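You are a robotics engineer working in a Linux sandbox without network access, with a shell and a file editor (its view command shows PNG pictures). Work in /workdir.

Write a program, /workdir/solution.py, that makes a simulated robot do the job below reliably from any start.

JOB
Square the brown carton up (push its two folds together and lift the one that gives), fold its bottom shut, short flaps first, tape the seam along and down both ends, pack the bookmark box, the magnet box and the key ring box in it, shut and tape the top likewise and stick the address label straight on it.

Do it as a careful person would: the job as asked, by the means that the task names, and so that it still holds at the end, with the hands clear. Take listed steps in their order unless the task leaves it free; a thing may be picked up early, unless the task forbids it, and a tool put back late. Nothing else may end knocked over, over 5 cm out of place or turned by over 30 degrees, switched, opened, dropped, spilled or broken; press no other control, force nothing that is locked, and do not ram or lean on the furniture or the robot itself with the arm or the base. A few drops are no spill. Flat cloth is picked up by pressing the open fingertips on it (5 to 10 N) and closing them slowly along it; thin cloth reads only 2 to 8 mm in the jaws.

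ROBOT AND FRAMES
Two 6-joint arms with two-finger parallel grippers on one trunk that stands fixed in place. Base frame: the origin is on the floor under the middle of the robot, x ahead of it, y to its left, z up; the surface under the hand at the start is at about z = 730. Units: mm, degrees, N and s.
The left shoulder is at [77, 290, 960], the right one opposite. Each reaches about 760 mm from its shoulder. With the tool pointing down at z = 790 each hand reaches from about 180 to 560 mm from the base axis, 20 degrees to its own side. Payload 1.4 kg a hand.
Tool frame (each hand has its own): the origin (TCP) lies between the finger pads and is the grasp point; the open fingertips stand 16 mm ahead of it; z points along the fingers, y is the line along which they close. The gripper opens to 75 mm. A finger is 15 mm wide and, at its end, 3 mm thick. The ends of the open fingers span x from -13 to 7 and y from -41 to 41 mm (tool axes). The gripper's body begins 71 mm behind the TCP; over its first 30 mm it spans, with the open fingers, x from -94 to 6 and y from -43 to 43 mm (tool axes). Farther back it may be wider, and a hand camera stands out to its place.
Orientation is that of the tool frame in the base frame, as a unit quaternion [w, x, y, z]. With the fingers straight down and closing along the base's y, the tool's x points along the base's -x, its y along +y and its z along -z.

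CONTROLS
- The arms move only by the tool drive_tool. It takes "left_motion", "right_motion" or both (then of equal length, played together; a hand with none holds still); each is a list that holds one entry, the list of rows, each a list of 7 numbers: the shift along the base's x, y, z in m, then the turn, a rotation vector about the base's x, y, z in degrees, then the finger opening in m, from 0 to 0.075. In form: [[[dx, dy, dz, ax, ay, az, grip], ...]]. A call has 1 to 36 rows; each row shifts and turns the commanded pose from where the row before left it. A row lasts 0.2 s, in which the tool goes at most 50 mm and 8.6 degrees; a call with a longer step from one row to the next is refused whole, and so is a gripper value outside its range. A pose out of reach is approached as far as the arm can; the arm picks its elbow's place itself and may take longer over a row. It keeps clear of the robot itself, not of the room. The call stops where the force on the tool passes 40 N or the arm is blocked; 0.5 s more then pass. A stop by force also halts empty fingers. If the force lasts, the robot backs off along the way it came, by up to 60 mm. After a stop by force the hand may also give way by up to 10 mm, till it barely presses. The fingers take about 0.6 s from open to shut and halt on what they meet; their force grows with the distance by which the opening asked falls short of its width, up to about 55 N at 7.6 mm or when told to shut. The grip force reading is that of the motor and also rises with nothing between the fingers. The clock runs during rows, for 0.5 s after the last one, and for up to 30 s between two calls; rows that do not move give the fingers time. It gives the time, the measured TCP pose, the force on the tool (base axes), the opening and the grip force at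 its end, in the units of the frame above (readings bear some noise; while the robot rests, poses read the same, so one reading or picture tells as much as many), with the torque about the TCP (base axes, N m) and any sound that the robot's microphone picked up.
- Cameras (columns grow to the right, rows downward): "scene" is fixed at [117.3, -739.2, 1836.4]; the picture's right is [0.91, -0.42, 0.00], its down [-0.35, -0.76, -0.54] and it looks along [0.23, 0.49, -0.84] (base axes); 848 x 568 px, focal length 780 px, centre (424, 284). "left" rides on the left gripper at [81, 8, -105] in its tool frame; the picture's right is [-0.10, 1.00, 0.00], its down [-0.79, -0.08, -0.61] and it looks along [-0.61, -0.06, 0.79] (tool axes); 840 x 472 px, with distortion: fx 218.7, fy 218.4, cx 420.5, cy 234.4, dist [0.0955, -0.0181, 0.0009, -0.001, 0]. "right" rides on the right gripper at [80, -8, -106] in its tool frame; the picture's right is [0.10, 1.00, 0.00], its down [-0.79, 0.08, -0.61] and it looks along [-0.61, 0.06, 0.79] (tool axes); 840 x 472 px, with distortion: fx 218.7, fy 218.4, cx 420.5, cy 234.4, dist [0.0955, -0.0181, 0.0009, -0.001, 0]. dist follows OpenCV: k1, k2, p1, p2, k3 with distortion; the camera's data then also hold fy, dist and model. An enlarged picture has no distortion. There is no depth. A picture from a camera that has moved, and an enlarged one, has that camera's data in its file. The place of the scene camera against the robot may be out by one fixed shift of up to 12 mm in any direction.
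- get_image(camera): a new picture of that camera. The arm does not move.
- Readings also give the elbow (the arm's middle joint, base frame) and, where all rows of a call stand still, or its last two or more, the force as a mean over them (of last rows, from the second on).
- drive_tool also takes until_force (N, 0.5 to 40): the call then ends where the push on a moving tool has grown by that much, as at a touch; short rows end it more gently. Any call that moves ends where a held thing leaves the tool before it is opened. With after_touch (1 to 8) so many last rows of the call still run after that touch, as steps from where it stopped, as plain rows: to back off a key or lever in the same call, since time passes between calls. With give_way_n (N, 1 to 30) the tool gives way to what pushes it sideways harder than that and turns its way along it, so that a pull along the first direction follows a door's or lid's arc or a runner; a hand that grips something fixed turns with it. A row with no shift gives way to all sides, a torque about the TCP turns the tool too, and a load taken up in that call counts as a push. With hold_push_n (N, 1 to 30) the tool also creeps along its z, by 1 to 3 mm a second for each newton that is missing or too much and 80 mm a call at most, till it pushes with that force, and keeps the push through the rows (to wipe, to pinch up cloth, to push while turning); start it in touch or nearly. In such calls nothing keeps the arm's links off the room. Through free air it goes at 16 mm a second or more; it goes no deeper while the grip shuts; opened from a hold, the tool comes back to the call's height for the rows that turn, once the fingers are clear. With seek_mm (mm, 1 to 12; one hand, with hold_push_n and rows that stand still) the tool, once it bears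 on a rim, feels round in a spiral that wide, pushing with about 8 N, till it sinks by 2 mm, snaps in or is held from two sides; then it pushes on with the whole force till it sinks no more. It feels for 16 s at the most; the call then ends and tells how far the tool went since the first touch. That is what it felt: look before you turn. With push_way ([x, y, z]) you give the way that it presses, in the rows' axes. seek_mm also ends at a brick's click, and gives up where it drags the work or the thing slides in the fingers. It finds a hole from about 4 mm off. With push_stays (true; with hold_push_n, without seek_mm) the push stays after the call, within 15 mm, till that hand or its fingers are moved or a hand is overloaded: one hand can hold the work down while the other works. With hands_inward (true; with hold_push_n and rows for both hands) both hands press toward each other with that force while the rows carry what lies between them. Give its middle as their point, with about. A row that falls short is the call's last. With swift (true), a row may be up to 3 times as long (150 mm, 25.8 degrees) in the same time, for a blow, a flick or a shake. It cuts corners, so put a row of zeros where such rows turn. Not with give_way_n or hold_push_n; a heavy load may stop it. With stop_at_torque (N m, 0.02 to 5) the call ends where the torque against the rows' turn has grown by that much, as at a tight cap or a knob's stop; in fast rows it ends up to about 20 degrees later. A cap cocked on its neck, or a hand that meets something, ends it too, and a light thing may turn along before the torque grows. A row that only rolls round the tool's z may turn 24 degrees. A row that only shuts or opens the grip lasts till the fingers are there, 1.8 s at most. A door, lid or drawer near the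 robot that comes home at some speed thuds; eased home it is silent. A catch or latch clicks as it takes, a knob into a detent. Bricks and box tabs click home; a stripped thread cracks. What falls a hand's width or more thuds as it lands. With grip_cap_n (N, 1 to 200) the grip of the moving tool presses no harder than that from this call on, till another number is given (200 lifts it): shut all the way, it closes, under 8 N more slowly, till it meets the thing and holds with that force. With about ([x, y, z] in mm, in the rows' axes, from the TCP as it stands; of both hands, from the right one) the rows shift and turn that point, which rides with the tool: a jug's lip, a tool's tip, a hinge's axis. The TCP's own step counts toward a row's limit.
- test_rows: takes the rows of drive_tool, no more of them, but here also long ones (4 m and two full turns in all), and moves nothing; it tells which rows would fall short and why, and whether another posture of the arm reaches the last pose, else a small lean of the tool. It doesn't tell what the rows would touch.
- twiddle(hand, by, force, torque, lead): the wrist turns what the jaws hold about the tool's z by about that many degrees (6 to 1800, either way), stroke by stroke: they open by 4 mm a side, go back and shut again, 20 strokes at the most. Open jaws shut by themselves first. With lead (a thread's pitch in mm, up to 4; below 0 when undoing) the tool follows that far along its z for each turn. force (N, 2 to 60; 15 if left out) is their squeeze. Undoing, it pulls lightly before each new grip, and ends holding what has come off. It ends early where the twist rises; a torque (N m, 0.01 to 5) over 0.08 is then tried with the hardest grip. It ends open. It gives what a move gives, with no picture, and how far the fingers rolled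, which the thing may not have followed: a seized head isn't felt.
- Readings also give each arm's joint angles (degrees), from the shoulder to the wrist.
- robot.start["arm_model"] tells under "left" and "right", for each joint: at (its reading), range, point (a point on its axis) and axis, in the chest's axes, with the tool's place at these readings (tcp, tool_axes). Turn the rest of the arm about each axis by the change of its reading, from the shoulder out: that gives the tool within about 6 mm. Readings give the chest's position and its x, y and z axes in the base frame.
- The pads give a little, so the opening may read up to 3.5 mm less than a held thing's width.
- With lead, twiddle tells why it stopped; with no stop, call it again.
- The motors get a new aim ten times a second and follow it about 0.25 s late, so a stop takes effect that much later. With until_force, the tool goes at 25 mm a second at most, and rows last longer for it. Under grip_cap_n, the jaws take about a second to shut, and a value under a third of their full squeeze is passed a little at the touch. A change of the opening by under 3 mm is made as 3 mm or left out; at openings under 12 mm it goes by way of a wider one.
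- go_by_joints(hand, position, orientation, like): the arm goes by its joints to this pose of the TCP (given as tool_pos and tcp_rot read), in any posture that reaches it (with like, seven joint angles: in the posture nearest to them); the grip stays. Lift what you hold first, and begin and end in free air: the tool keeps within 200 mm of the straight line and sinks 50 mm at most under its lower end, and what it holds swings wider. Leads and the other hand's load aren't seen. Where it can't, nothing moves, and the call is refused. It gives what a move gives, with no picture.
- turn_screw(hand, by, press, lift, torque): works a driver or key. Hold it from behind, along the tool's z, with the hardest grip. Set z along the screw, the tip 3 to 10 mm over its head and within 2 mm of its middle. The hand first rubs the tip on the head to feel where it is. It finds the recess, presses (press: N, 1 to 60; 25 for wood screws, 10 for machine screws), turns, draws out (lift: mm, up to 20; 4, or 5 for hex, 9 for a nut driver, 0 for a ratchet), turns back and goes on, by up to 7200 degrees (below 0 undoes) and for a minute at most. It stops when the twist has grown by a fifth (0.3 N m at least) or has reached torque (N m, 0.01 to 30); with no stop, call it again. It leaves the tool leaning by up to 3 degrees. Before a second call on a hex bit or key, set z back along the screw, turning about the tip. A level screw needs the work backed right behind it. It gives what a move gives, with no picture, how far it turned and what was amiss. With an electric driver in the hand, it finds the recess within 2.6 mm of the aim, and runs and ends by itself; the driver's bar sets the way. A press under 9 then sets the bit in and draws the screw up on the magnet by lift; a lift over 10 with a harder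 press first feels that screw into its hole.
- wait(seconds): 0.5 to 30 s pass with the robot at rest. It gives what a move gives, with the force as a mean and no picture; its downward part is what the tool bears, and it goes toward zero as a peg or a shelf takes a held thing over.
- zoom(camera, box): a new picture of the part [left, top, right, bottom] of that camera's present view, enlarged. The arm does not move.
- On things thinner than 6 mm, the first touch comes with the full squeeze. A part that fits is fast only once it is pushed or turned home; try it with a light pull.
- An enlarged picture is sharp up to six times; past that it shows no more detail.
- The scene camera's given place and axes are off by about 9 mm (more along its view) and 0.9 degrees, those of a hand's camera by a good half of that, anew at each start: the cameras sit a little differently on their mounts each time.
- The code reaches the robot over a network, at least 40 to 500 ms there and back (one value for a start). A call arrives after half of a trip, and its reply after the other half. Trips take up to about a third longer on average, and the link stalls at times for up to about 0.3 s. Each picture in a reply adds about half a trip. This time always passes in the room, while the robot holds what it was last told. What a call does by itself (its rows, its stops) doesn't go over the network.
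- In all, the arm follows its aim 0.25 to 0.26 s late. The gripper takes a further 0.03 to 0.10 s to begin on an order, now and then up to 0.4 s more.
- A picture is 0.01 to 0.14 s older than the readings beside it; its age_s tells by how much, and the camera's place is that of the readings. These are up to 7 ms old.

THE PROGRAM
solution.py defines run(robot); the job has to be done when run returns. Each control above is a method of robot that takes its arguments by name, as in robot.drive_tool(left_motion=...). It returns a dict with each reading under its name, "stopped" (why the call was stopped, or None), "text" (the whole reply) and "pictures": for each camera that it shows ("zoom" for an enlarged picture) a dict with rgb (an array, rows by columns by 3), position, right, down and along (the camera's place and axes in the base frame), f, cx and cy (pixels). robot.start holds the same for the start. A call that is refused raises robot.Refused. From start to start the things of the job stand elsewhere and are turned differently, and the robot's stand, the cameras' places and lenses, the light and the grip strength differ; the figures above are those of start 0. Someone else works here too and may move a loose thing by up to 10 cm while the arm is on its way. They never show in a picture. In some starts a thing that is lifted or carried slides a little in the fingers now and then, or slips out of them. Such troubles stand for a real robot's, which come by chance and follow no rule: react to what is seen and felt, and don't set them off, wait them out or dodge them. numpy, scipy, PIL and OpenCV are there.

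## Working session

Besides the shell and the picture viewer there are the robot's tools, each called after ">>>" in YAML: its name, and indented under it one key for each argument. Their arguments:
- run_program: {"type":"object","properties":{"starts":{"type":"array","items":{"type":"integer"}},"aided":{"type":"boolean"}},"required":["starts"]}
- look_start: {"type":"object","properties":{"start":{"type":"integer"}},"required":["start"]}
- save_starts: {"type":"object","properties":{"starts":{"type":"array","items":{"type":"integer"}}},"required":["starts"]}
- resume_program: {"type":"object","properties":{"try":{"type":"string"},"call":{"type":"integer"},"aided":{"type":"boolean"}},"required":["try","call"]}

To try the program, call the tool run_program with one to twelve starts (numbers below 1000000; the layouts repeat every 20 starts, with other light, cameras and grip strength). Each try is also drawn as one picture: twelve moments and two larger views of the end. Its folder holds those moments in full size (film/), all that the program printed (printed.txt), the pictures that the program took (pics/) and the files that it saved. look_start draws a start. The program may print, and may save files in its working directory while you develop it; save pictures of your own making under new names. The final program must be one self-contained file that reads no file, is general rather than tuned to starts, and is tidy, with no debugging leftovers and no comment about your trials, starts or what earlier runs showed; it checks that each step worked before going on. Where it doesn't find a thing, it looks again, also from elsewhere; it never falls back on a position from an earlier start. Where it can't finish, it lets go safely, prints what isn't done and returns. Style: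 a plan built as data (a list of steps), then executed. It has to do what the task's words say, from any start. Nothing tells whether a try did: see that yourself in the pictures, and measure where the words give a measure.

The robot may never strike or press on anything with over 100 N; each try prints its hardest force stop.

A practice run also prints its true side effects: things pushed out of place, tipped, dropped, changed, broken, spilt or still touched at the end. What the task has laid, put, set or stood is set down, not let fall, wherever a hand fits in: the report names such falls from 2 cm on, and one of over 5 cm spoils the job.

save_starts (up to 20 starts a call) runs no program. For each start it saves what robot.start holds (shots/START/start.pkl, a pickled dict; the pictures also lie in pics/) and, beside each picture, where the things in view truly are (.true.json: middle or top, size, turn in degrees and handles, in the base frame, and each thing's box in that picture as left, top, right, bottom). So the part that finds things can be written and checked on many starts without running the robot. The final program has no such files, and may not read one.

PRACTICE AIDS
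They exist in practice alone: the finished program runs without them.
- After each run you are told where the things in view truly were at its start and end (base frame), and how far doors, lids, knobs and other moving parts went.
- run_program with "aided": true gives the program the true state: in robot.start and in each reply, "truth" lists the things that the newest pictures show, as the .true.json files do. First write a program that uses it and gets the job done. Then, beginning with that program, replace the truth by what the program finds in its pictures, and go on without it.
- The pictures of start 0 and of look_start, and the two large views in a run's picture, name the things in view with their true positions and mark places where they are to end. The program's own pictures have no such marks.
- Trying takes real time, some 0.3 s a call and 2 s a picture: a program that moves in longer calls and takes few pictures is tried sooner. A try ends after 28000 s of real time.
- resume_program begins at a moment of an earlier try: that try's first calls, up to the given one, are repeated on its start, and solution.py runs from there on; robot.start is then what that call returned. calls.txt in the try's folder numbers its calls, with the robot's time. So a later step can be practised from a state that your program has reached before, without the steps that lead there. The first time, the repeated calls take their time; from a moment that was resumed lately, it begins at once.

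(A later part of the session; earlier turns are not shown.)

View /workdir/w/a.png

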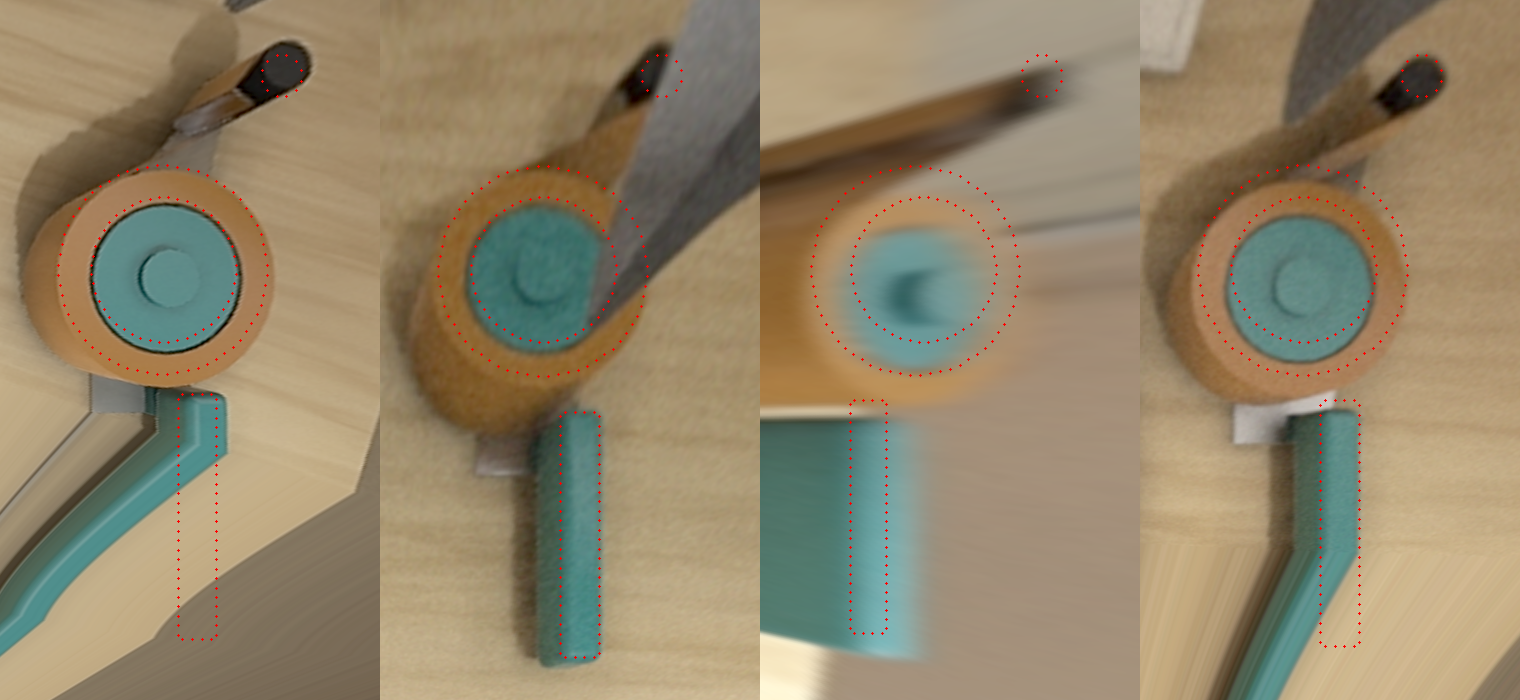

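```bash
cd /workdir/dev; python3 - <<'EOF'
from ed import sub
sub('d','vec(45, 8, 0), vec(142','vec(41, 9.5, 0), vec(142')
sub('d','''block((-82, -17, -3), np.eye(3), (68, 11, 18)), block((118''','''*self.handle(), block((118''')
sub('d','''    def screens(self):
        return []

    def edges(self):
        return (circle(*GUN_HUB[:2], 36.5, 25) + circle(*GUN_HUB[:2], 53, 24)
                + rectangle(-83, -17, 64, 10, 12) + circle''','''    @staticmethod
    def handle():
        return [block((-88.5, -17, 0), np.eye(3), (64.5, 11, 19))]

    def screens(self):
        return self.blocks()[4:5]

    def edges(self):
        return (circle(*GUN_HUB[:2], 37, 25) + circle(*GUN_HUB[:2], 53, 24)
                + cuboid(-88.5, -17, 64, 10, -17, 17) + circle''')
sub('d','''    @staticmethod
    def handle():
        return [block((-88.5, -17, 0), np.eye(3), (64.5, 11, 19))]

''','')
sub('d','*self.handle(), block','block((-88.5, -17, 0), np.eye(3), (64.5, 11, 19)), block')
sub('e','rectangle(-83, -17, 64, 13, 0)','rectangle(-88, -17, 64, 13, 0)')
EOF
(python3 k8.py 1 4 5 9 > /tmp/o1 &  python3 k8.py 12 15 18 19 > /tmp/o2; wait); cat /tmp/o1 /tmp/o2 | cut -d'|' -f1,3,4,7;  for f in t23.py t24.py t25.py t26.py c10.py c11.py t32.py t33.py; do echo "#### $f"; cat $f; done; grep -n "def square" -A22 /workdir/runs/016_start7/solution.py || tail -25 /workdir/runs/016_start7/solution.py
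```

```text
1: | magn [ 8.6 -1.6] dz0.5 -0.4 m0.97 | key  [ 7.8 -1.2] dz0.2 0.1 m0.98 | gun [ 3.9 -0.1] dz1.6 -1.2 m0.77 
4: | magn [-3.2  0.9] dz0.8 0.5 m0.96 | key  [-2.7  0.5] dz1.9 -0.1 m0.95 | gun [-4.6 -0.9] dz3.4 1.9 m0.82 
5: | magn [-2.4  1.1] dz0.6 0.8 m0.94 | key  [-3.7  1.2] dz2.0 0.4 m0.96 | gun [-1.4  3.1] dz1.7 0.9 m0.83 
9: | magn [-1.   1.9] dz-0.4 0.1 m0.90 | key  [-1.4  2. ] dz-0.8 0.2 m0.91 | gun [-4.2  2. ] dz-3.3 -0.8 m0.79 
12: | magn [4.1 2.8] dz-0.3 0.7 m0.96 | key  [3.1 2.7] dz0.4 0.2 m0.95 | gun [6.8 0.7] dz-0.2 0.0 m0.78 
15: | magn [ 2.6 -3.2] dz-0.1 -0.3 m0.90 | key  [ 3.  -2.4] dz0.2 -0.5 m0.95 | gun [-2.6 -7.4] dz-0.7 2.3 m0.81 
18: | magn [-3.7  0.6] dz0.1 -0.6 m0.94 | key  [-3.7  0.8] dz0.3 -0.5 m0.97 | gun [-8.7  0.9] dz-0.4 1.4 m0.83 
19: | magn [7.1 0.9] dz0.6 0.5 m0.95 | key  [8.  0.2] dz-0.3 -0.1 m0.95 | gun [4.8 2.4] dz0.5 -1.5 m0.76 
#### t23.py
def run(robot):
    b=Bot(robot); b.look(); b.show('start')
    longs(b,(410,-100),46); travel(b,right=PARK['right']); b.look(); b.show('x'); c,Q=upright(b)
    take_gun(b); travel(b,right=gunpose(c,Q,-200,30,5),tag='up'); b.go(dict(right=gunpose(c,Q,-165,-30,5)),tag='beside'); b.look()
#### t24.py
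def run(robot):
    b=Bot(robot); b.g['left']=34; b.look(); b.show('start'); c,Q=upright(b)
    shift(b,'left',Q@[0,6,9],v=4,tag='less'); c,Q=upright(b); G=Gun(b,c,Q)
    G.calib(); G.go(-150,-42,2); G.go(-135,-42,2); G.calib(); G.go(-128,-42,2)
    for dz in(-42,-24,-6): G.go(-125,dz,2,pu=4.5,free=(1,0,1))
    G.go(-124,7,2,pu=1,free=(1,0,1)); G.go(-120,16,4,free=(1,0,1));  G.go(-108,15,8,free=(1,0,1))
    for u in(-104,-80,-55,-30,-5,15): G.go(u,11.5,10,pz=7,free=(1,1,0))
    where(b,'top')
    RN=b.pose('left')[1]; b.go(dict(left=(b.pose('left')[0]+[0,0,3],RN)),v=4,tag='L easy'); shift(b,'left',[0,0,30],tag='L up')
    RA=Q@tool(-135,48,-30); A=lambda u,w,up,F=0:(*loaded('left',c+Q@[w,u,52.7+up]-RA@TIP,RA,[0,0,-F]),0)
    b.go(dict(left=(b.cmd['left'][0]+Q@[70,20,15],)),dict(left=A(30,110,40)),tag='L aside')
    for u,ps in((40,20),(62,30),(84,40),(104,48)): G.go(u,11.5,ps,pz=7,free=(1,1,0))
    where(b,'edge')
    b.go(dict(left=A(-15,50,30)),dict(left=A(-15,50,6))); b.go(dict(left=A(-15,50,3,13)),v=5,tag='anchor'); b.look()
#### t25.py
def run(robot):
    b=Bot(robot); b.look(); b.show('start'); c,Q=upright(b); G=Gun(b,c,Q)
    G.calib(); G.go(135,14,50,free=(1,0,0)); G.go(140,-20,50); G.go(132,-22,50); where(b,'beside',False)
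    for dz in(-22,-8,-25,-42): G.go(125,dz,50,pu=-4.5,free=(1,0,1))
    where(b,'wall',False); G.go(140,-42,50,free=(1,0,1))
    for u,dz,ps in((150,-42,35),(165,-42,20),(185,-30,20),(205,-10,20),(230,20,20),(230,60,20)): G.go(u,dz,ps)
    b.look()
    b.go(dict(right=(b.cmd['right'][0]+[0,0,40],)),dict(left=(b.cmd['left'][0]+[0,0,80],)))
    travel(b,left=(c+Q@[170,150,150],Q@tool(-110,40)))
    travel(b,right=gunpose(c,Q,-200,60,5))
    p=c+Q@[0,210,20]; travel(b,left=(p,Q@tool(-90,55),75)); b.look('left'); b.look('left',[210,40,630,280]); b.look()
#### t26.py
def run(robot):
    b=Bot(robot); b.look(); b.show('start'); c,Q=upright(b); G=Gun(b,c,Q)
    b.sync('left'); b.go(dict(left=(b.cmd['left'][0]+[0,0,70],))); travel(b,left=(V(480,330,1000),tool(10,25)),tag='L away')
    b.look(); c,Q=upright(b); G=Gun(b,c,Q); G.calib()
    for u,dz,ps in((160,-42,45),(175,-42,35),(190,-42,25),(200,-42,20),(210,-42,15),(220,-42,10),(230,-42,10),(240,-42,10),(240,40,10)):
        G.go(u,dz,ps)
    b.look(); b.show('x')
    travel(b,right=gunpose(c,Q,-200,60,5))
    p=c+Q@[0,210,20]; travel(b,left=(p,Q@tool(-90,55),75)); b.look('left'); b.look('left',[210,40,630,280]); b.look()
#### c10.py
def side_tool(head,e,k):
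    z=Rz(head)@V(cs(e)[0],0,-cs(e)[1]); return frame(z,k*(Rz(head)@V(0,1,0)))
def legged(c,R): return [box(c+R@[0,0,-39],R,[83.4,113.4,92])]
def best_tool(h,way,cands,g=0,skip=22):
    """way: (tip, frame, obstacles); the tool is frame@cand"""
    best=(-1e9,)
    for key,R0 in cands:
        m=1e9
        for p,F,obs in way:
            R=F@R0; q,k=ik(h,p-R@TIP,R); m=min(m,k)
            if k<0 or m<best[0]: m=-1e9; break
            P=hull(h,p-R@TIP,R,g,q); d=np.linalg.norm(P[:,:3]-p,axis=1); P=P[d>skip+g/2]; d=d[d>skip+g/2]
            for B in[PLATE,TABLE,*obs]:
                e=np.abs((P[:,:3]-B[0])@B[1])-B[2]; e=np.linalg.norm(np.maximum(e,0),axis=1)+np.minimum(e.max(1),0)-P[:,3]
                m=min(m,(e*np.maximum(1,90/d)).min())
        if m>best[0]: best=(m,key,R0)
    print('best',h,best[:2]); return best[2]
def yaw_of(Q): return np.degrees(np.arctan2(Q[1,0],Q[0,0]))
CANDS=[((az,t,ro),tool(az,t,ro)) for az in range(-180,180,20) for t in(10,20,30,40,50,60) for ro in range(-180,180,30)]
def steer(b,spot,yaw1):
    c0,Q0=upright(b); y0=yaw_of(Q0); s=1 if yaw1>y0 else -1
    P=[(c0+(V(*spot,c0[2])-c0)*t,Rz(y0+(yaw1-y0)*t)) for t in np.linspace(0,1,5)]
    pt=lambda h,c,Q,off:c+Q@[SIDE[h]*(83.4+3+off),SIDE[h]*s*70,15]
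    R={h:best_tool(h,[(pt(h,c,Q,0),np.eye(3),legged(c,Q)) for c,Q in P[::2]]+[(pt(h,c0,Q0,25)+[0,0,60],np.eye(3),[])],CANDS) for h in H}
    at=lambda c,Q,off,up=0:{h:(pt(h,c,Q,off)+[0,0,up]-R[h]@TIP,R[h],0) for h in H}
    travel(b,**at(*P[0],25,60)); b.go(at(*P[0],25),tag='beside'); b.go(at(*P[0],0),v=8)
    b.go(*[at(*p,0) for p in P[1:]],v=8,tag='steer'); b.go(at(*P[-1],25)); b.look(); c,Q=upright(b); print('steered',c,yaw_of(Q))
def tip(b,c=None,Q=None):
    if c is None: c,Q=upright(b)
    E=V(c[0],c[1],730)+Q@[-83.4,0,0]; I=np.eye(3)
    body=lambda th:(E+Q@Ry(-th)@[83.4,0,131],Q@Ry(-th))
    lp=lambda th,off=0:E+Q@Ry(-th)@[166.8+3+off,0,168]
    RL=best_tool('left',[(lp(t),I,legged(*body(t))) for t in(0,20,40)],CANDS)
    foot=E+Q@[-5,0,8]
    RF=best_tool('right',[(foot,I,legged(*body(20)))],CANDS)
    L=lambda th,off=0:(lp(th,off)-RL@TIP,RL,0)
    def Rr(th,back=0):
        e=np.interp(th,[40,70,85],[15,15,30]); R=side_tool(yaw_of(Q)-15,e,1); tip=E+Q@Ry(-th)@[0,0,184]+(22-back)*R[:,2]-[0,0,6]; tip[2]=max(tip[2],737)
        return (tip-R@TIP,R,0)
    travel(b,left=L(0,25),right=(foot+Q@[-40,0,60]-RF@TIP,RF,0)); b.go(dict(right=(foot+Q@[-20,0,0]-RF@TIP,)),dict(right=(foot-RF@TIP,),v=8),tag='foot')
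    def rep(t): b.look(); cc,RR,_=carton(b); print('   th',t,cc,'err',cc-body(t)[0],'tilt',np.degrees(np.arccos(abs(RR[2,0]))))
    b.go(*[dict(left=L(t)) for t in(0,5,10,15,20)],v=6,tag='20'); rep(20)
    b.go(dict(right=(foot-70*RF[:,2]+Q@[-20,0,0]-RF@TIP,)),dict(right=Rr(44,40)),dict(right=Rr(44)),tag='receive'); rep(20)
    b.go(*[dict(left=L(t)) for t in(25,30,35,40)],v=6,tag='40'); rep(44)
    b.go(dict(left=L(40,30)))
    for T in((50,55,60),(65,70,75),(80,85)):
        b.go(*[dict(right=Rr(t)) for t in T],v=8,tag='lower'); rep(T[-1])
    b.go(dict(right=Rr(85,45)),v=5,tag='out'); rep(90); shift(b,'right',[0,0,100])
def lying(b):
    c,a,n=rigid(b); x=unit([a[0],a[1],0]); return V(c[0],c[1],813.4),Rz(np.degrees(np.arctan2(x[1],x[0])))
def stand2(b,spot,yaw1,c0=None,R0=None,lift=1):
    if c0 is None: c0,R0=lying(b)
    h='left'; P=stand_path(c0,R0,90,(131,53),spot,yaw1,-30,30,20,-1); p,R=P[0][:2]
    travel(b,right=PARK['right'],left=(p-90*R[:,2]+[0,0,20],R,62)); b.go({h:(p-55*R[:,2],)},{h:(p,)},{h:(None,None,45)},tag='at flap')
    b.go({h:(None,None,0)},grip_cap_n=7,tag='pinch')
    def rep(c): b.look(); cc,a,n=rigid(b); print('   err',cc-c,'axis',a*100,b.angles())
    b.go(*[{h:(p,R,0)} for p,R,_,_ in P[1:4]],v=9,tag='raise'); rep(P[3][2])
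    for p,R,c,Rc in P[4:]:
        b.go({h:(p,R,0)},v=15,grip_cap_n=30,tag='raise'); rep(c)
    shift(b,h,[0,0,-18],v=4,tag='down'); b.go({h:(None,None,40)},lax=True); shift(b,h,[0,0,70],tag='free'); travel(b,left=PARK['left']); rep(c)
#### c11.py
def settle(b,h,p,R,n=2,tag=None):
    for i in range(n):
        x,M=b.pose(h); e=p-x; r=rotvec(R@M.T)
        if np.linalg.norm(e)<1.5 and np.linalg.norm(r)<1: break
        b.go({h:(b.cmd[h][0]+e,rv(r*.8)@b.cmd[h][1])})
    if tag: print(tag,h,'err',b.pose(h)[0]-p,rotvec(b.pose(h)[1]@R.T))
WIDTH={'bookmark box':42,'magnet box':55,'key ring box':52}
def thing(b,n):
    t=b.truth[n]; return V(*t['centre']),t['yaw']
def relay(b,n,spot):
    c,yaw=thing(b,n); h='left'; d=c-BASE[h]; az=np.degrees(np.arctan2(d[1],d[0])); yaw=az+(yaw-az+90)%180-90
    p=V(c[0],c[1],752)
    for t in(0,5,10,15,20,25):
        G=rv(Rz(az)@V(0,-t,0)*0)@tool(yaw,t)
        if ik(h,p+[0,0,70],G)[1]>3: break
    travel(b,right=PARK['right'],left=(p+[0,0,70],G,75)); b.go({h:(p+[0,0,35],)}); settle(b,h,p+[0,0,35],G); shift(b,h,[0,0,-35],v=10); settle(b,h,p,G,tag='L at')
    b.go({h:(None,None,0)},grip_cap_n=14,tag='grip'); q=V(*spot,752); G2=Rz(-yaw)@G
    shift(b,h,[0,0,55],v=12); travel(b,left=(q+[0,0,55],G2)); b.go({h:(q+[0,0,12],)}); settle(b,h,q+[0,0,12],G2); shift(b,h,[0,0,-11],v=4,tag='down')
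    b.go({h:(None,None,75)},lax=True); shift(b,h,[0,0,70]); travel(b,left=PARK['left']); b.look(); print(n,thing(b,n))
def pack(b,n,C,Q,k,u,w):
    """k: side of the carton that the tip leans to"""
    c,yaw=thing(b,n); h='right'; yaw=(yaw+90)%180-90; G=tool(yaw,15); ut=27*k
    p=V(c[0],c[1],752)+Rz(yaw)@[(ut-u)*k,0,0]
    travel(b,right=(p+[0,0,230],G,75)); b.go({h:(p+[0,0,35],)}); settle(b,h,p+[0,0,35],G); shift(b,h,[0,0,-35],v=10); settle(b,h,p,G,tag='R at')
    b.go({h:(None,None,0)},grip_cap_n=14,tag='grip'); b.go({h:(p+[0,0,205],)},v=20)
    G2=Q@tool(90*k,15); at=lambda w,z,du=0:V(*C[:2],z)+Q@[w,ut+du,0]
    travel(b,right=(at(w*.6,957),G2)); settle(b,h,at(w*.6,957),G2,tag='over'); b.look('right'); b.look()
    b.go({h:(at(w*.6,860)+b.cmd[h][0]-b.pose(h)[0],)},v=15,tag='in'); b.go({h:(at(w,795)+b.cmd[h][0]-b.pose(h)[0],)},v=10,tag='in'); settle(b,h,at(w,795),G2); b.look('right')
    shift(b,h,[0,0,-34],v=6,tag='down'); b.go({h:(None,None,WIDTH[n]+12)},lax=True); shift(b,h,[0,0,40],v=12); b.go({h:(at(w*.6,860),)},{h:(at(w*.6,945),)},v=15,tag='out'); b.look('right'); print(n,b.truth[n])
#### t32.py
def run(robot):
    b=Bot(robot); b.look(); b.show('start'); h='left'
    c=V(695,114,805); Y=Rz(-4); P=c+Y@[-57,0,0]
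    R=tool(-50,50); travel(b,right=PARK['right'],left=(P+[-70,130,20],R,75)); b.look('left'); b.look('left',[260,20,580,260]); b.zoom_at(c,200)
    R=side_tool(-4,15,1); at=lambda d,up=0:P+Y@[d,0,up]-R@V(-3,0,16)
    travel(b,left=(at(-50),R,26)); settle(b,h,at(-50),R); b.look('left',[260,80,580,300])
    shift(b,h,Y@[70,0,0],v=10); settle(b,h,at(20),R); b.look('left',[260,80,580,300]); b.zoom_at(P,160)
    b.go({h:(None,None,0)},grip_cap_n=200,tag='pinch'); b.look('left',[260,80,580,300])
    for d in((-20,0,5),(-40,0,10),(-40,0,10),(-40,0,20)):
        shift(b,h,Y@d,v=8,tag='pull'); b.look('left',[160,0,680,300]); b.zoom_at(b.pose(h)[0]+[40,0,0],220); print(b.truth.get('address label'))
#### t33.py
def run(robot):
    b=Bot(robot); b.g['left']=0; b.look(); b.show('start'); h='left'; C=V(409,-98,913.7); Q=Rz(43)
    R=side_tool(43-90,20,1); at=lambda u,up:C+Q@[38,u,up]-R@V(-3,0,16)
    def see(): b.zoom_at(C+Q@[38,0,10],220); print('   ',b.truth.get('address label'),Q.T@(V(*b.truth['address label']['centre'])-C))
    shift(b,h,[0,0,150]); travel(b,left=(at(28,85),R)); settle(b,h,at(28,85),R); see()
    for u,up in((28,55),(34,30),(37,8)):
        b.go({h:(at(u,up)+b.cmd[h][0]-b.pose(h)[0],)},v=6); settle(b,h,at(u,up),R,1); see()
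    RR=Q@tool(30,25,-60); A=lambda u,up,F=0,w=38:dict(right=(*loaded('right',C+Q@[w,u,up]-RR@TIP,RR,[0,0,-F]),0))
    travel(b,**A(-40,60)); b.go(A(-40,12)); b.go(A(-40,0,7),v=4,tag='press'); b.go(A(-15,0,7),v=5,tag='press'); b.look('left',[160,0,680,300])
    b.go({h:(None,None,14)},lax=True); b.look('left',[160,0,680,300]); shift(b,h,Q@[0,45,0],v=5,tag='out'); b.look('left',[160,0,680,300]); shift(b,h,Q@[0,70,40])
    b.go(A(55,0,7),v=8,tag='wipe'); shift(b,'right',[0,0,60]); travel(b,right=PARK['right']); see()
156:def square(b):
157-    A,Q=cframe(b); th0=b.truth['left wall']['now']
158-    RL=Q@Rx(-30)@tool(0); RR=Q@Rx(40)@tool(0)
159-    L=A+Q@[0,10,0]; C=A+Q@[0,-380,3.4]
160-    def right(th,pre):
161-        t=np.radians(th); d=unit([0,220+160*np.cos(t),-160*np.sin(t)])
162-        depth=np.interp(th,[10,50,90,120],[17,14,10,7])
163-        return (C+Q@(arc(th)+pre*d)-RR@[3,0,16-depth],RR,18)
164-    p=right(th0,-22)[0]
165-    b.go(dict(left=(L+[0,0,70]-RL@TIP,RL),right=(p+[0,0,60],RR,18)),dict(left=(L+[0,0,15]-RL@TIP,),right=(p,)),tag='folds')
166-    touch(b,'left'); shift(b,'left',[0,0,-1.5])
167-    for th in(th0,15,30,45,60,75,88):
168-        b.go(dict(right=right(th,np.interp(th,[10,90],[22,14]))),v=8,tag=f'th{th}')
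169-        if th==30 and b.truth['left wall']['now']<15: b.look(); return
170-    b.go(dict(right=(b.cmd['right'][0]+[0,0,-4],)),tag='press')
171-    b.go(dict(left=(b.cmd['left'][0]+[0,25,15],)),dict(left=(b.cmd['left'][0]+[0,150,170],)),tag='left off')
172-    for th in(100,110,122):
173-        b.go(dict(right=right(th,np.interp(th,[90,120],[14,6]))),v=8,tag=f'th{th}')
174-    b.look('left')
175-    for th in(105,92):
176-        b.go(dict(right=right(th,0)),v=8,tag=f'back{th}')
177-    b.go(dict(right=(b.cmd['right'][0]+[0,-60,60],)),tag='off')
178-def run(robot):
```

```bash
cd /workdir/dev; cat > k13.py <<'EOF'
from off import *
ims=[]
for s in range(20):
    T=true_things(s); im=np.zeros((250,330,3),'u1'); px=lambda p:(int((330-p[1])/3.4),int((900-p[0])/3.4))
    def dr(t,c):
        for a,b in t.edges(): cv2.line(im,px(t.at(*a)),px(t.at(*b)),c,1)
    for n,c in zip(BOXES,((0,255,0),(255,255,0),(255,100,200))): dr(Box(vec(*T[n]['centre']),rz(T[n]['yaw']),BOXES[n][0]),c)
    g=T.get('teal tape gun')
    if g: dr(Gun(vec(*g['centre']),rz(g['yaw'])),(0,200,200))
    g=T['address label']; f=Feeder(vec(*g['centre']),rz(wrap(g['yaw']+90,0,180))); dr(f,(255,255,255))
    for a,b in rectangle(25,0,59,60,0): cv2.line(im,px(f.at(*a)),px(f.at(*b)),(120,120,120),1)
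    g=T['brown carton']; dr(Carton(vec(*g['centre'])+rz(g['yaw']+90)@(0,-80,0),rz(g['yaw']+90)@ry(-90),2.),(200,140,80))
    for x in (200,400,600): cv2.line(im,px((x,330)),px((x,310)),(255,255,255))
    for y in (200,0,-200,-400,-600): cv2.line(im,px((60,y)),px((90,y)),(255,255,255))
    cv2.putText(im,f"{s}",(5,15),0,.5,(255,255,255)); im[:,-1]=80; im[-1]=80; ims.append(im)
save(tile(ims,5))
EOF
python3 k13.py
```

```text
Traceback (most recent call last):
  File "/workdir/dev/k13.py", line 12, in <module>
    g=T['brown carton']; dr(Carton(vec(*g['centre'])+rz(g['yaw']+90)@(0,-80,0),rz(g['yaw']+90)@ry(-90),2.),(200,140,80))
      ~^^^^^^^^^^^^^^^^
KeyError: 'brown carton'
```

View /workdir/w/a.png

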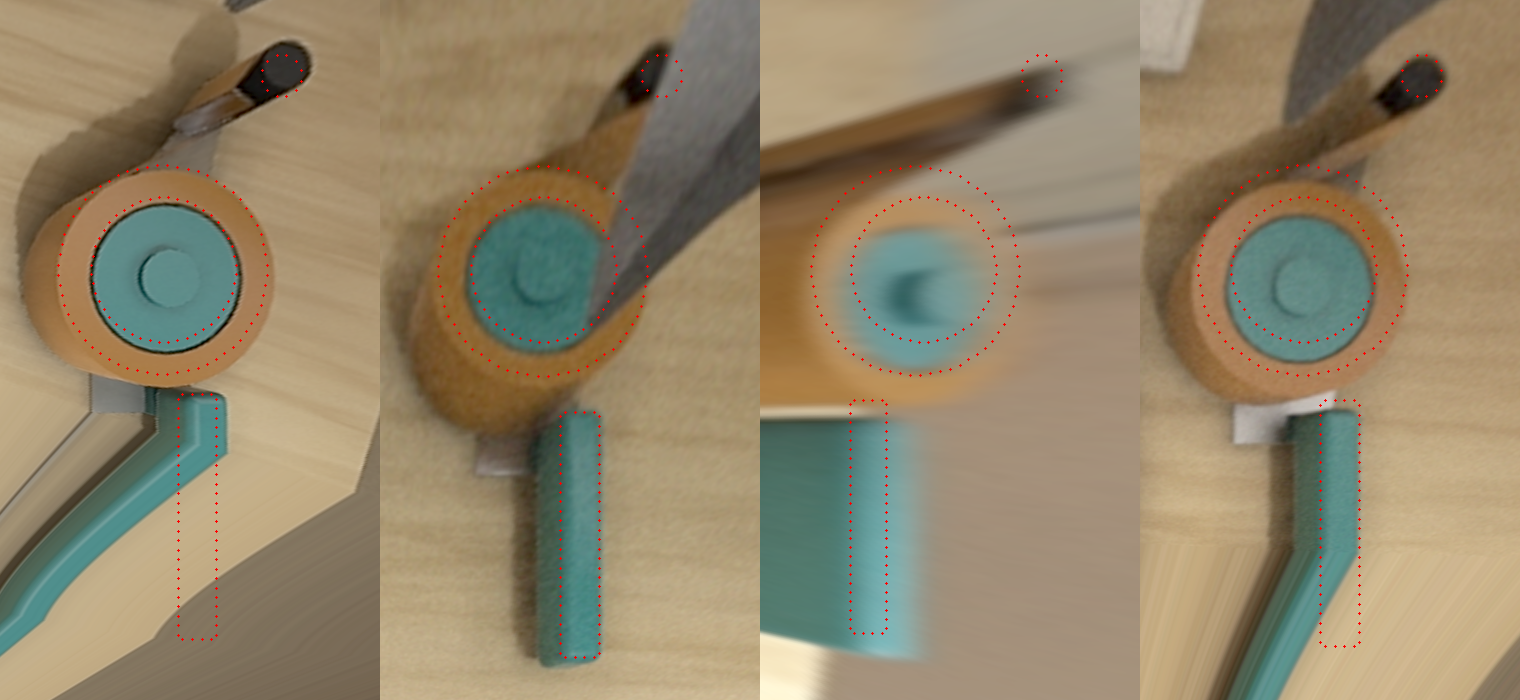

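```bash
cd /workdir/dev; cat lay.py | cut -c1-220; ls /tmp/*.pkl /workdir/w 2>/dev/null | head -40; python3 - <<'EOF'
from off import *
for s in range(20):
    T=true_things(s); print(s,[k for k in T if 'carton' not in k and 'box' not in k and 'label' not in k], 'brown carton' in T,'brown carton inside' in T)
EOF
```

```text
from u import *
import pickle
def truth(s):
    T={}
    for f in glob.glob(f'/workdir/shots/{s}/pics/*.true.json'):
        for t in json.load(open(f))['things']: T[t['name']]=t
    if 'brown carton' not in T:
        for n,t in list(T.items()):
            if n=='brown carton inside': Q=Rz(t['yaw']+90); T['brown carton']=dict(centre=np.array(t['top'])+Q@[45,0,-81],yaw=t['yaw'])
    return T
def start(s):
    S=pickle.load(open(f'/workdir/shots/{s}/start.pkl','rb'))
    S['pictures']={n:{k:(np.array(v) if isinstance(v,list) else v) for k,v in c.items()} for n,c in S['pictures'].items()}
    return S
if __name__=='__main__':
  ims=[]
  for s in range(20):
    T=truth(s); c=start(s)['pictures']['scene']
    im=ortho(c,730,850,450,1200,780,3.)
    im=(255*(im/255.)**.75).astype('u1')
    px=lambda p:(int((450-p[1])/3),int((850-p[0])/3))
    for x in range(100,850,100): im[int((850-x)/3),::5]=255
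    for y in range(-700,450,100): im[::5,int((450-y)/3)]=255
    if 'brown carton' in T:
      t=T['brown carton']; Q=Rz(t['yaw']+90)
      cv2.polylines(im,[np.array([px(t['centre']+Q@[a,b,0]) for a,b in((131,110),(131,-270),(-131,-270),(-131,110))])],True,(255,0,0),1)
    for n,col in(('bookmark box',(0,255,0)),('magnet box',(255,255,0)),('key ring box',(255,0,255)),('address label',(0,255,255))):
        if n in T:
            t=T[n]; Q=Rz(t['yaw']); a,b=np.array(t['size'][:2])/2
            cv2.polylines(im,[np.array([px(t['centre']+Q@[i*a,j*b,0]) for i,j in((1,1),(1,-1),(-1,-1),(-1,1))])],True,col,1)
    cv2.putText(im,str(s),(3,18),0,.6,(255,255,255),2); ims.append(im)
  save(np.vstack([np.hstack(ims[i:i+4]) for i in range(0,20,4)]),'lay')
/tmp/c_070_start11.pkl
/tmp/c_070_start15.pkl
/tmp/c_070_start7.pkl
/tmp/m_070_start11.pkl
/tmp/m_070_start15.pkl
/tmp/m_070_start7.pkl

/workdir/w:
a.png
b.png
lay.png
m0.png
m12.png
m16.png
m4.png
m8.png
0 [] True True
1 [] True True
2 ['chipboard gift tag', 'kitchen scale tare button', 'kitchen scale'] True True
3 [] True True
4 ['chipboard gift tag', 'kitchen scale tare button'] True True
5 [] True True
6 ['chipboard gift tag', 'kitchen scale'] True True
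7 ['chipboard gift tag'] True True
8 [] True True
9 ['chipboard gift tag', 'kitchen scale tare button'] False True
10 ['chipboard gift tag'] True True
11 ['chipboard gift tag', 'kitchen scale tare button'] True True
12 ['chipboard gift tag'] True True
13 ['chipboard gift tag', 'kitchen scale tare button'] True True
14 ['chipboard gift tag', 'kitchen scale tare button'] True True
15 ['chipboard gift tag', 'kitchen scale tare button', 'kitchen scale'] True True
16 ['chipboard gift tag', 'kitchen scale tare button'] False True
17 [] True True
18 ['teal tape gun', 'leaflet'] True True
19 [] False True
```

View /workdir/w/lay.png

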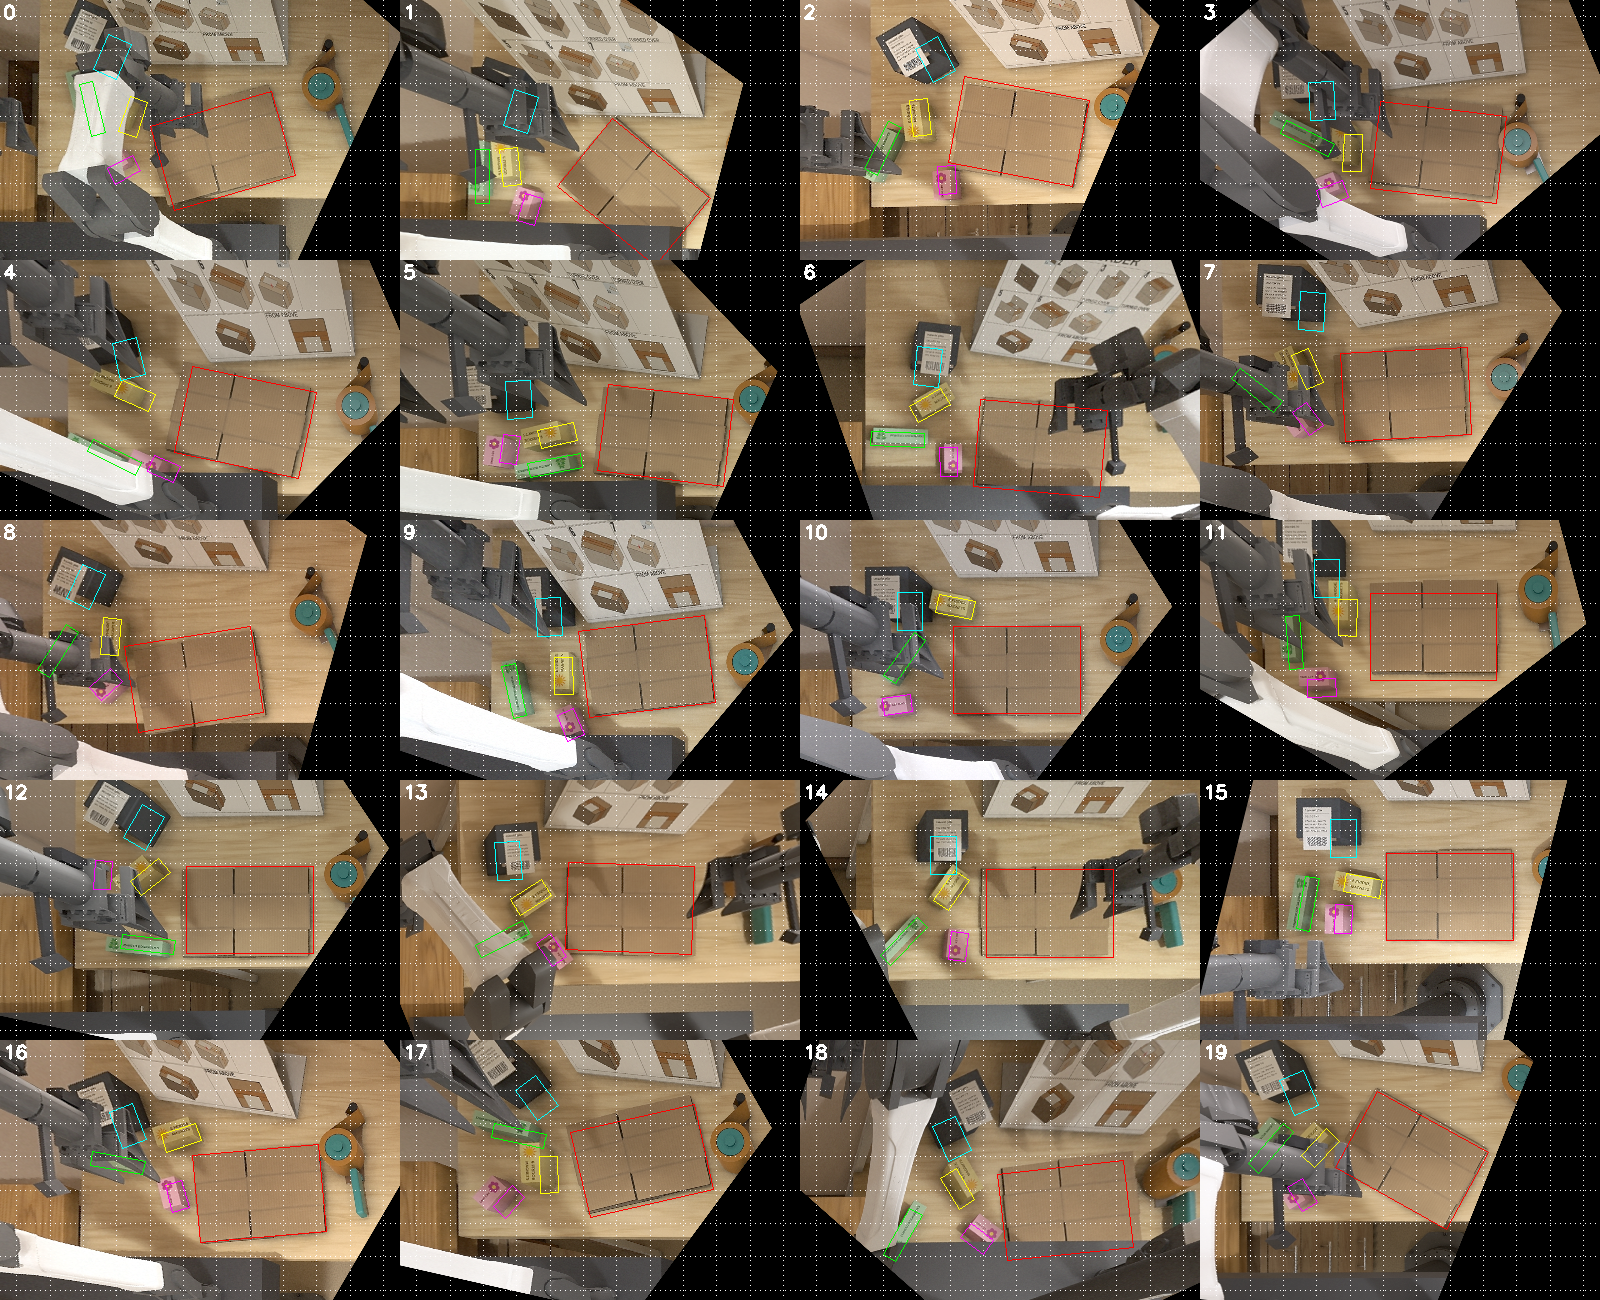

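```bash
cd /workdir/dev; cat > k14.py <<'EOF'
from off import *
from k5 import draw
ims=[]
for s in (1,18):
    r=f'071_start{s}'; rig=undump(open(f'/tmp/off/rig{s}.pkl','rb').read()); V=views_of(r,rig,range(24)); things=undump(open(f'/tmp/off/things{s}.pkl','rb').read())
    c=things[6].centre; p=c+(100,150,0)
    vs=sorted(V,key=lambda v:norm(v.centre-p)+1000*(not v.shows(p[None])[0]))[:2]
    for v in vs:
        im=draw(v,things[6:7])
        for z,col in((730,(255,0,0)),(650,(0,255,0))):
            P=np.array([(c[0]+x,c[1]+y,z) for x in range(-100,401,50) for y in (50,100,200)],float); ok=v.shows(P)
            for x,y in v.pixels(P[ok]): cv2.circle(im,(int(x),int(y)),1,col,-1)
        ims.append(im); print(v.centre)
save(tile(ims,2))
EOF
python3 k14.py
```

```text
[ 435.  -303.9 1109.3]
[ 152.4  350.8 1035.4]
[ 414.7 -300.2 1107. ]
[ 143.4  357.9 1029.7]
```

View /workdir/w/a.png

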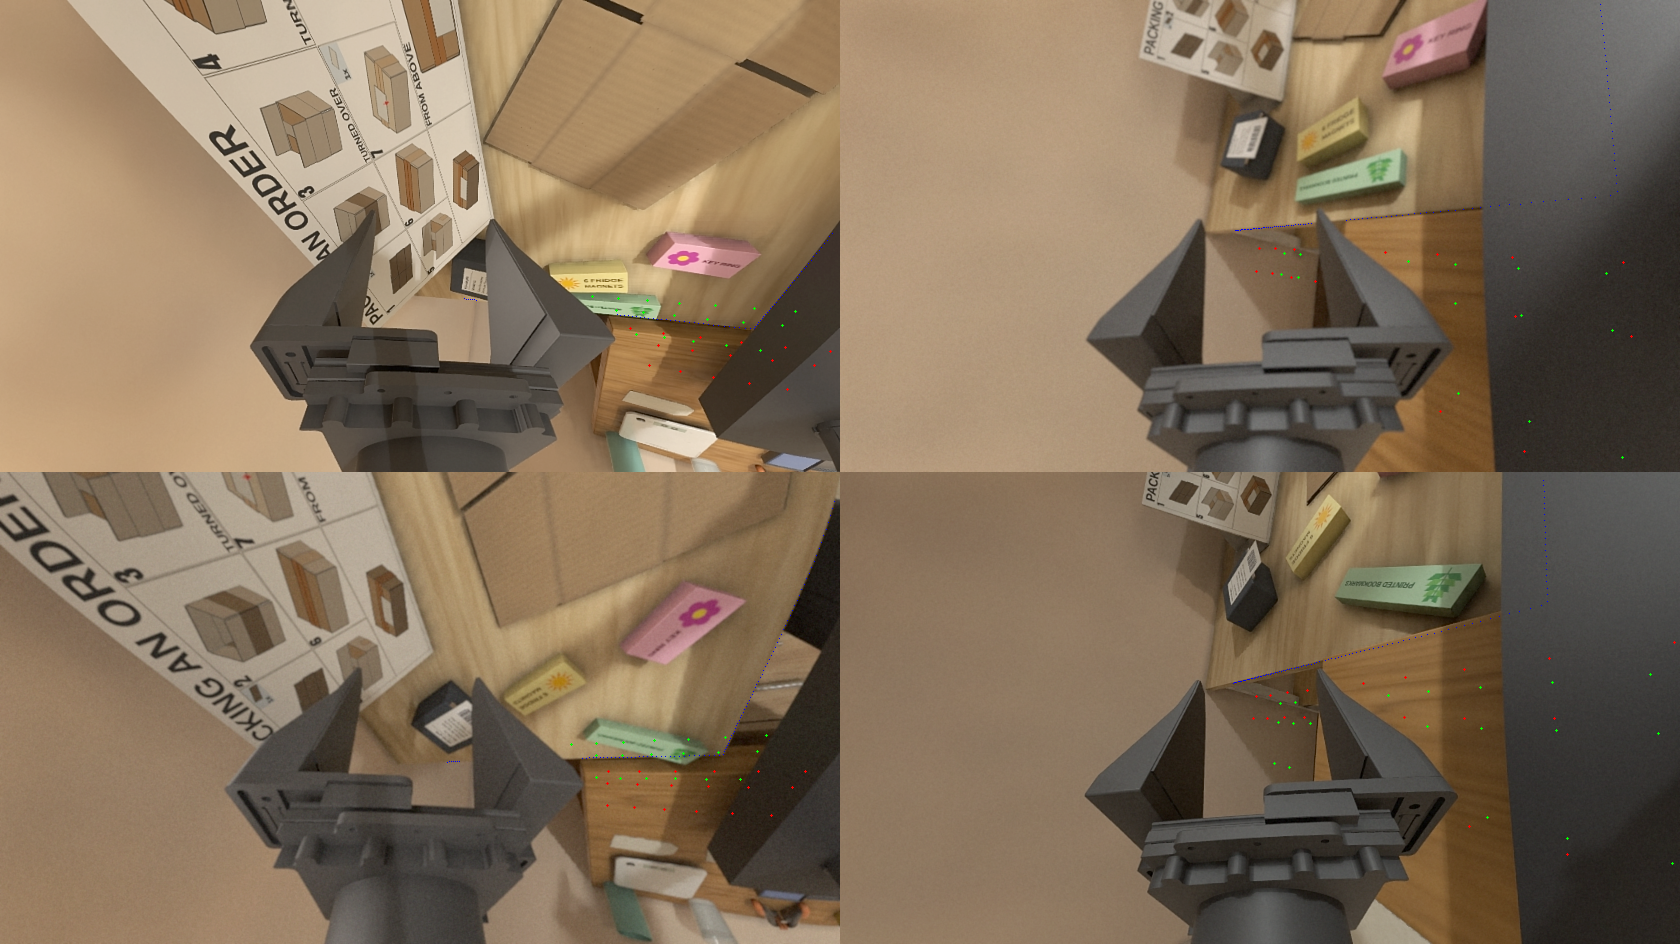

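```bash
cd /workdir/dev; python3 - <<'EOF'
from ed import sub
sub('d','''        return [spanning((0, -self.width, -40), (900, 0, 0)), spanning((-500, 10, -100), (420, 700, 45)),
                spanning((-500, 160, -100), (900, 900, 130)), spanning((-300, -self.width - 600, -100), (900, -self.width - 90, 130))]''',
'''        return [spanning((0, -self.width, -40), (900, 0, 0)), spanning((-500, 0, -100), (420, 700, 0)),
                spanning((-500, 170, -100), (900, 900, 130)),
                spanning((-300, -self.width - 600, -100), (900, -self.width - 90, 130))]''')
sub('b','''    def joints(self):
        q = self.read_joints()
        return q + self.model.error(q)
''','''    def loaded_joints(self):
        """The joints as read, less what the links bend under the load and the push."""
        q = self.read_joints()
        return q - self.model.flex * self.torques(q, self.aim)

    def joints(self):
        q = self.loaded_joints()
        return q + self.model.error(q)
''')
sub('b','''    def give(self, q, aim):
        """How far the joints yield to the load and the push (degrees)."""
''','''    def torques(self, q, aim):
        """What the joints have to bear for the load and the push."""
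''')
sub('b','''        return torque * (np.degrees(1 / STIFFNESS) + self.model.flex)
''','''        return torque
''')
sub('b','''        return forward(self.hand, q - self.model.error(q) + self.trim + self.give(q, aim))
''','''        give = self.torques(q, aim) * (np.degrees(1 / STIFFNESS) + self.model.flex)
        return forward(self.hand, q - self.model.error(q) + self.trim + give)

    def correct(self, share, blocked=NO_PUSH):
        """Trims the command by a share of what the hand is off, except along a blocked direction."""
        aim = self.aim.moved(blocked * np.dot(self.here().point - self.aim.point, blocked))
        wanted = self.solve(aim)[0]
        if wanted is not None:
            self.trim = self.trim + share * (wanted - self.joints())
''')
sub('b','''        self.held = self.load = None
        self.aim = Aim(*self.pose(), 75.0)''','''        self.held = self.load = None
        self.aim = Aim(tcp, rotation, 75.0)
        self.aim = self.here()''')
sub('b','''                arm = self[hand]
                arm.trim = arm.trim + 0.85 * (arm.solve(arm.aim)[0] - arm.joints())
''','''                self[hand].correct(0.85)
''')
s=open('/workdir/fin/b_rig.py').read()
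a=s.index('    def ease(self'); b=s.index('    def route(self')
s=s[:a]+'''    def ease(self, moments, without=(), floor=-math.inf, held=None):
        """The least margin over some moments, in mm to anything; a degree to a joint's limit counts as 3.

        A moment is a dict of aims by hand and, under "by", the blocks that the fingertips work on.
        To those and to the table, the fingers may come the nearer the nearer their tips are.
        """
        least, solved = math.inf, []
        for moment in moments:
            joints = {}
            for hand in moment.keys() & HANDS:
                joints[hand], margin = self[hand].solve(moment[hand])
                least = min(least, 3 * margin if margin > 0 else margin - 200)
                if least <= floor or joints[hand] is None:
                    return least
            solved.append((moment, joints))
        solids, table = self.solids("table", *without), self.things["table"].blocks()
        for moment, joints in solved:
            worked, bulks = stacked(table + moment.get("by", [])), []
            for hand, q in joints.items():
                aim = moment[hand]
                own = balls(hand, self[hand].model.links(q), aim.grip, (held or {}).get(hand))
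                depth = np.linalg.norm(((own[:, :3] - aim.tcp) @ aim.rotation - TIP)[:, ::2], axis=1)
                close = (gaps(own[:, :3], worked).min(0) - own[:, 3]) * np.maximum(1, 90 / np.maximum(depth, 1))
                least = min(least, close[depth > 26].min(), (gaps(own[:-5, :3], solids) - own[:-5, 3]).min())
                bulks.append(own)
            if len(bulks) > 1:
                least = min(least, apart(*bulks))
            if least <= floor:
                break
        return least

'''+s[b:]
s=s.replace('''            least = min(least, (cdist(own[:, :3], other[:, :3]) - own[:, 3:] - other[:, 3]).min())
        return least''','''            least = min(least, apart(own, other))
        return least''').replace('''    def clearance(self, hand, q, grip, solids, other=None):
        own = self[hand].bulk(q, grip)
        least = (gaps(own[:-5, :3], solids) - own[:-5, 3]).min()
        if other is not None:
            least = min(least, apart(own, other))
        return least''','''    def clearance(self, hand, q, grip, solids, other):
        own = self[hand].bulk(q, grip)
        return min((gaps(own[:-5, :3], solids) - own[:-5, 3]).min(), apart(own, other))''')
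s=s.replace('''class Arm:
''','''def apart(a, b):
    return (cdist(a[:, :3], b[:, :3]) - a[:, 3:] - b[:, 3]).min()


class Arm:
''')
open('/workdir/fin/b_rig.py','w').write(s)
sub('c','rig[h].read_joints(), rig[h].gap()','rig[h].loaded_joints(), rig[h].gap()')
EOF
grep -n "def stand(" -B2 -A3 /workdir/dev/c5.py | head; grep -h "stand(b\|shear(b\|fold(b\|carry(b\|longs(b\|steer(b\|stand2(b\|pack(b\|relay(b" t*.py | cut -c1-230
```

```text
20-            if k>best[0]: best=(k,a,ga)
21-    return best
22:def stand(b,spot,yaw1):
23-    c0,R0,th=carton(b); h='left'
24-    for m in(20,25,30,35,40,45,50):
25-        k,*G=stand_plan(h,c0,R0,th,(131,131),spot,yaw1,m)
    stand(b,(380,-90),35); b.look()
    shear(b,(380,-80),0); travel(b,**PARK); b.look(); b.show('x')
    fold(b,True,135,g=50,off=12,tilt=30); b.look('left'); b.show('x')
    fold(b,False,100,off=22,tilt=40);  travel(b,**PARK); b.look(); b.show('x')
    longs(b); travel(b,right=PARK['right']); b.look(); b.show('x')
    longs(b,(410,-100),46); travel(b,right=PARK['right']); b.look(); b.show('x'); c,Q=upright(b)
    steer(b,(400,-50),78)
    if DRY: stand2(b,(400,-130),-150,V(360,-254,813.4),Rz(-106))
    else: stand2(b,(400,-130),-150)
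        stand2(b,(400,-200),-165,V(360,-254,813.4),Rz(-106)); C,Q=V(400,-200,783),Rz(15)
    else: stand2(b,(400,-200),-165); C,Q=upright(b)
        relay(b,n,(350,10))
        pack(b,n,C,Q,k,u,w)
```

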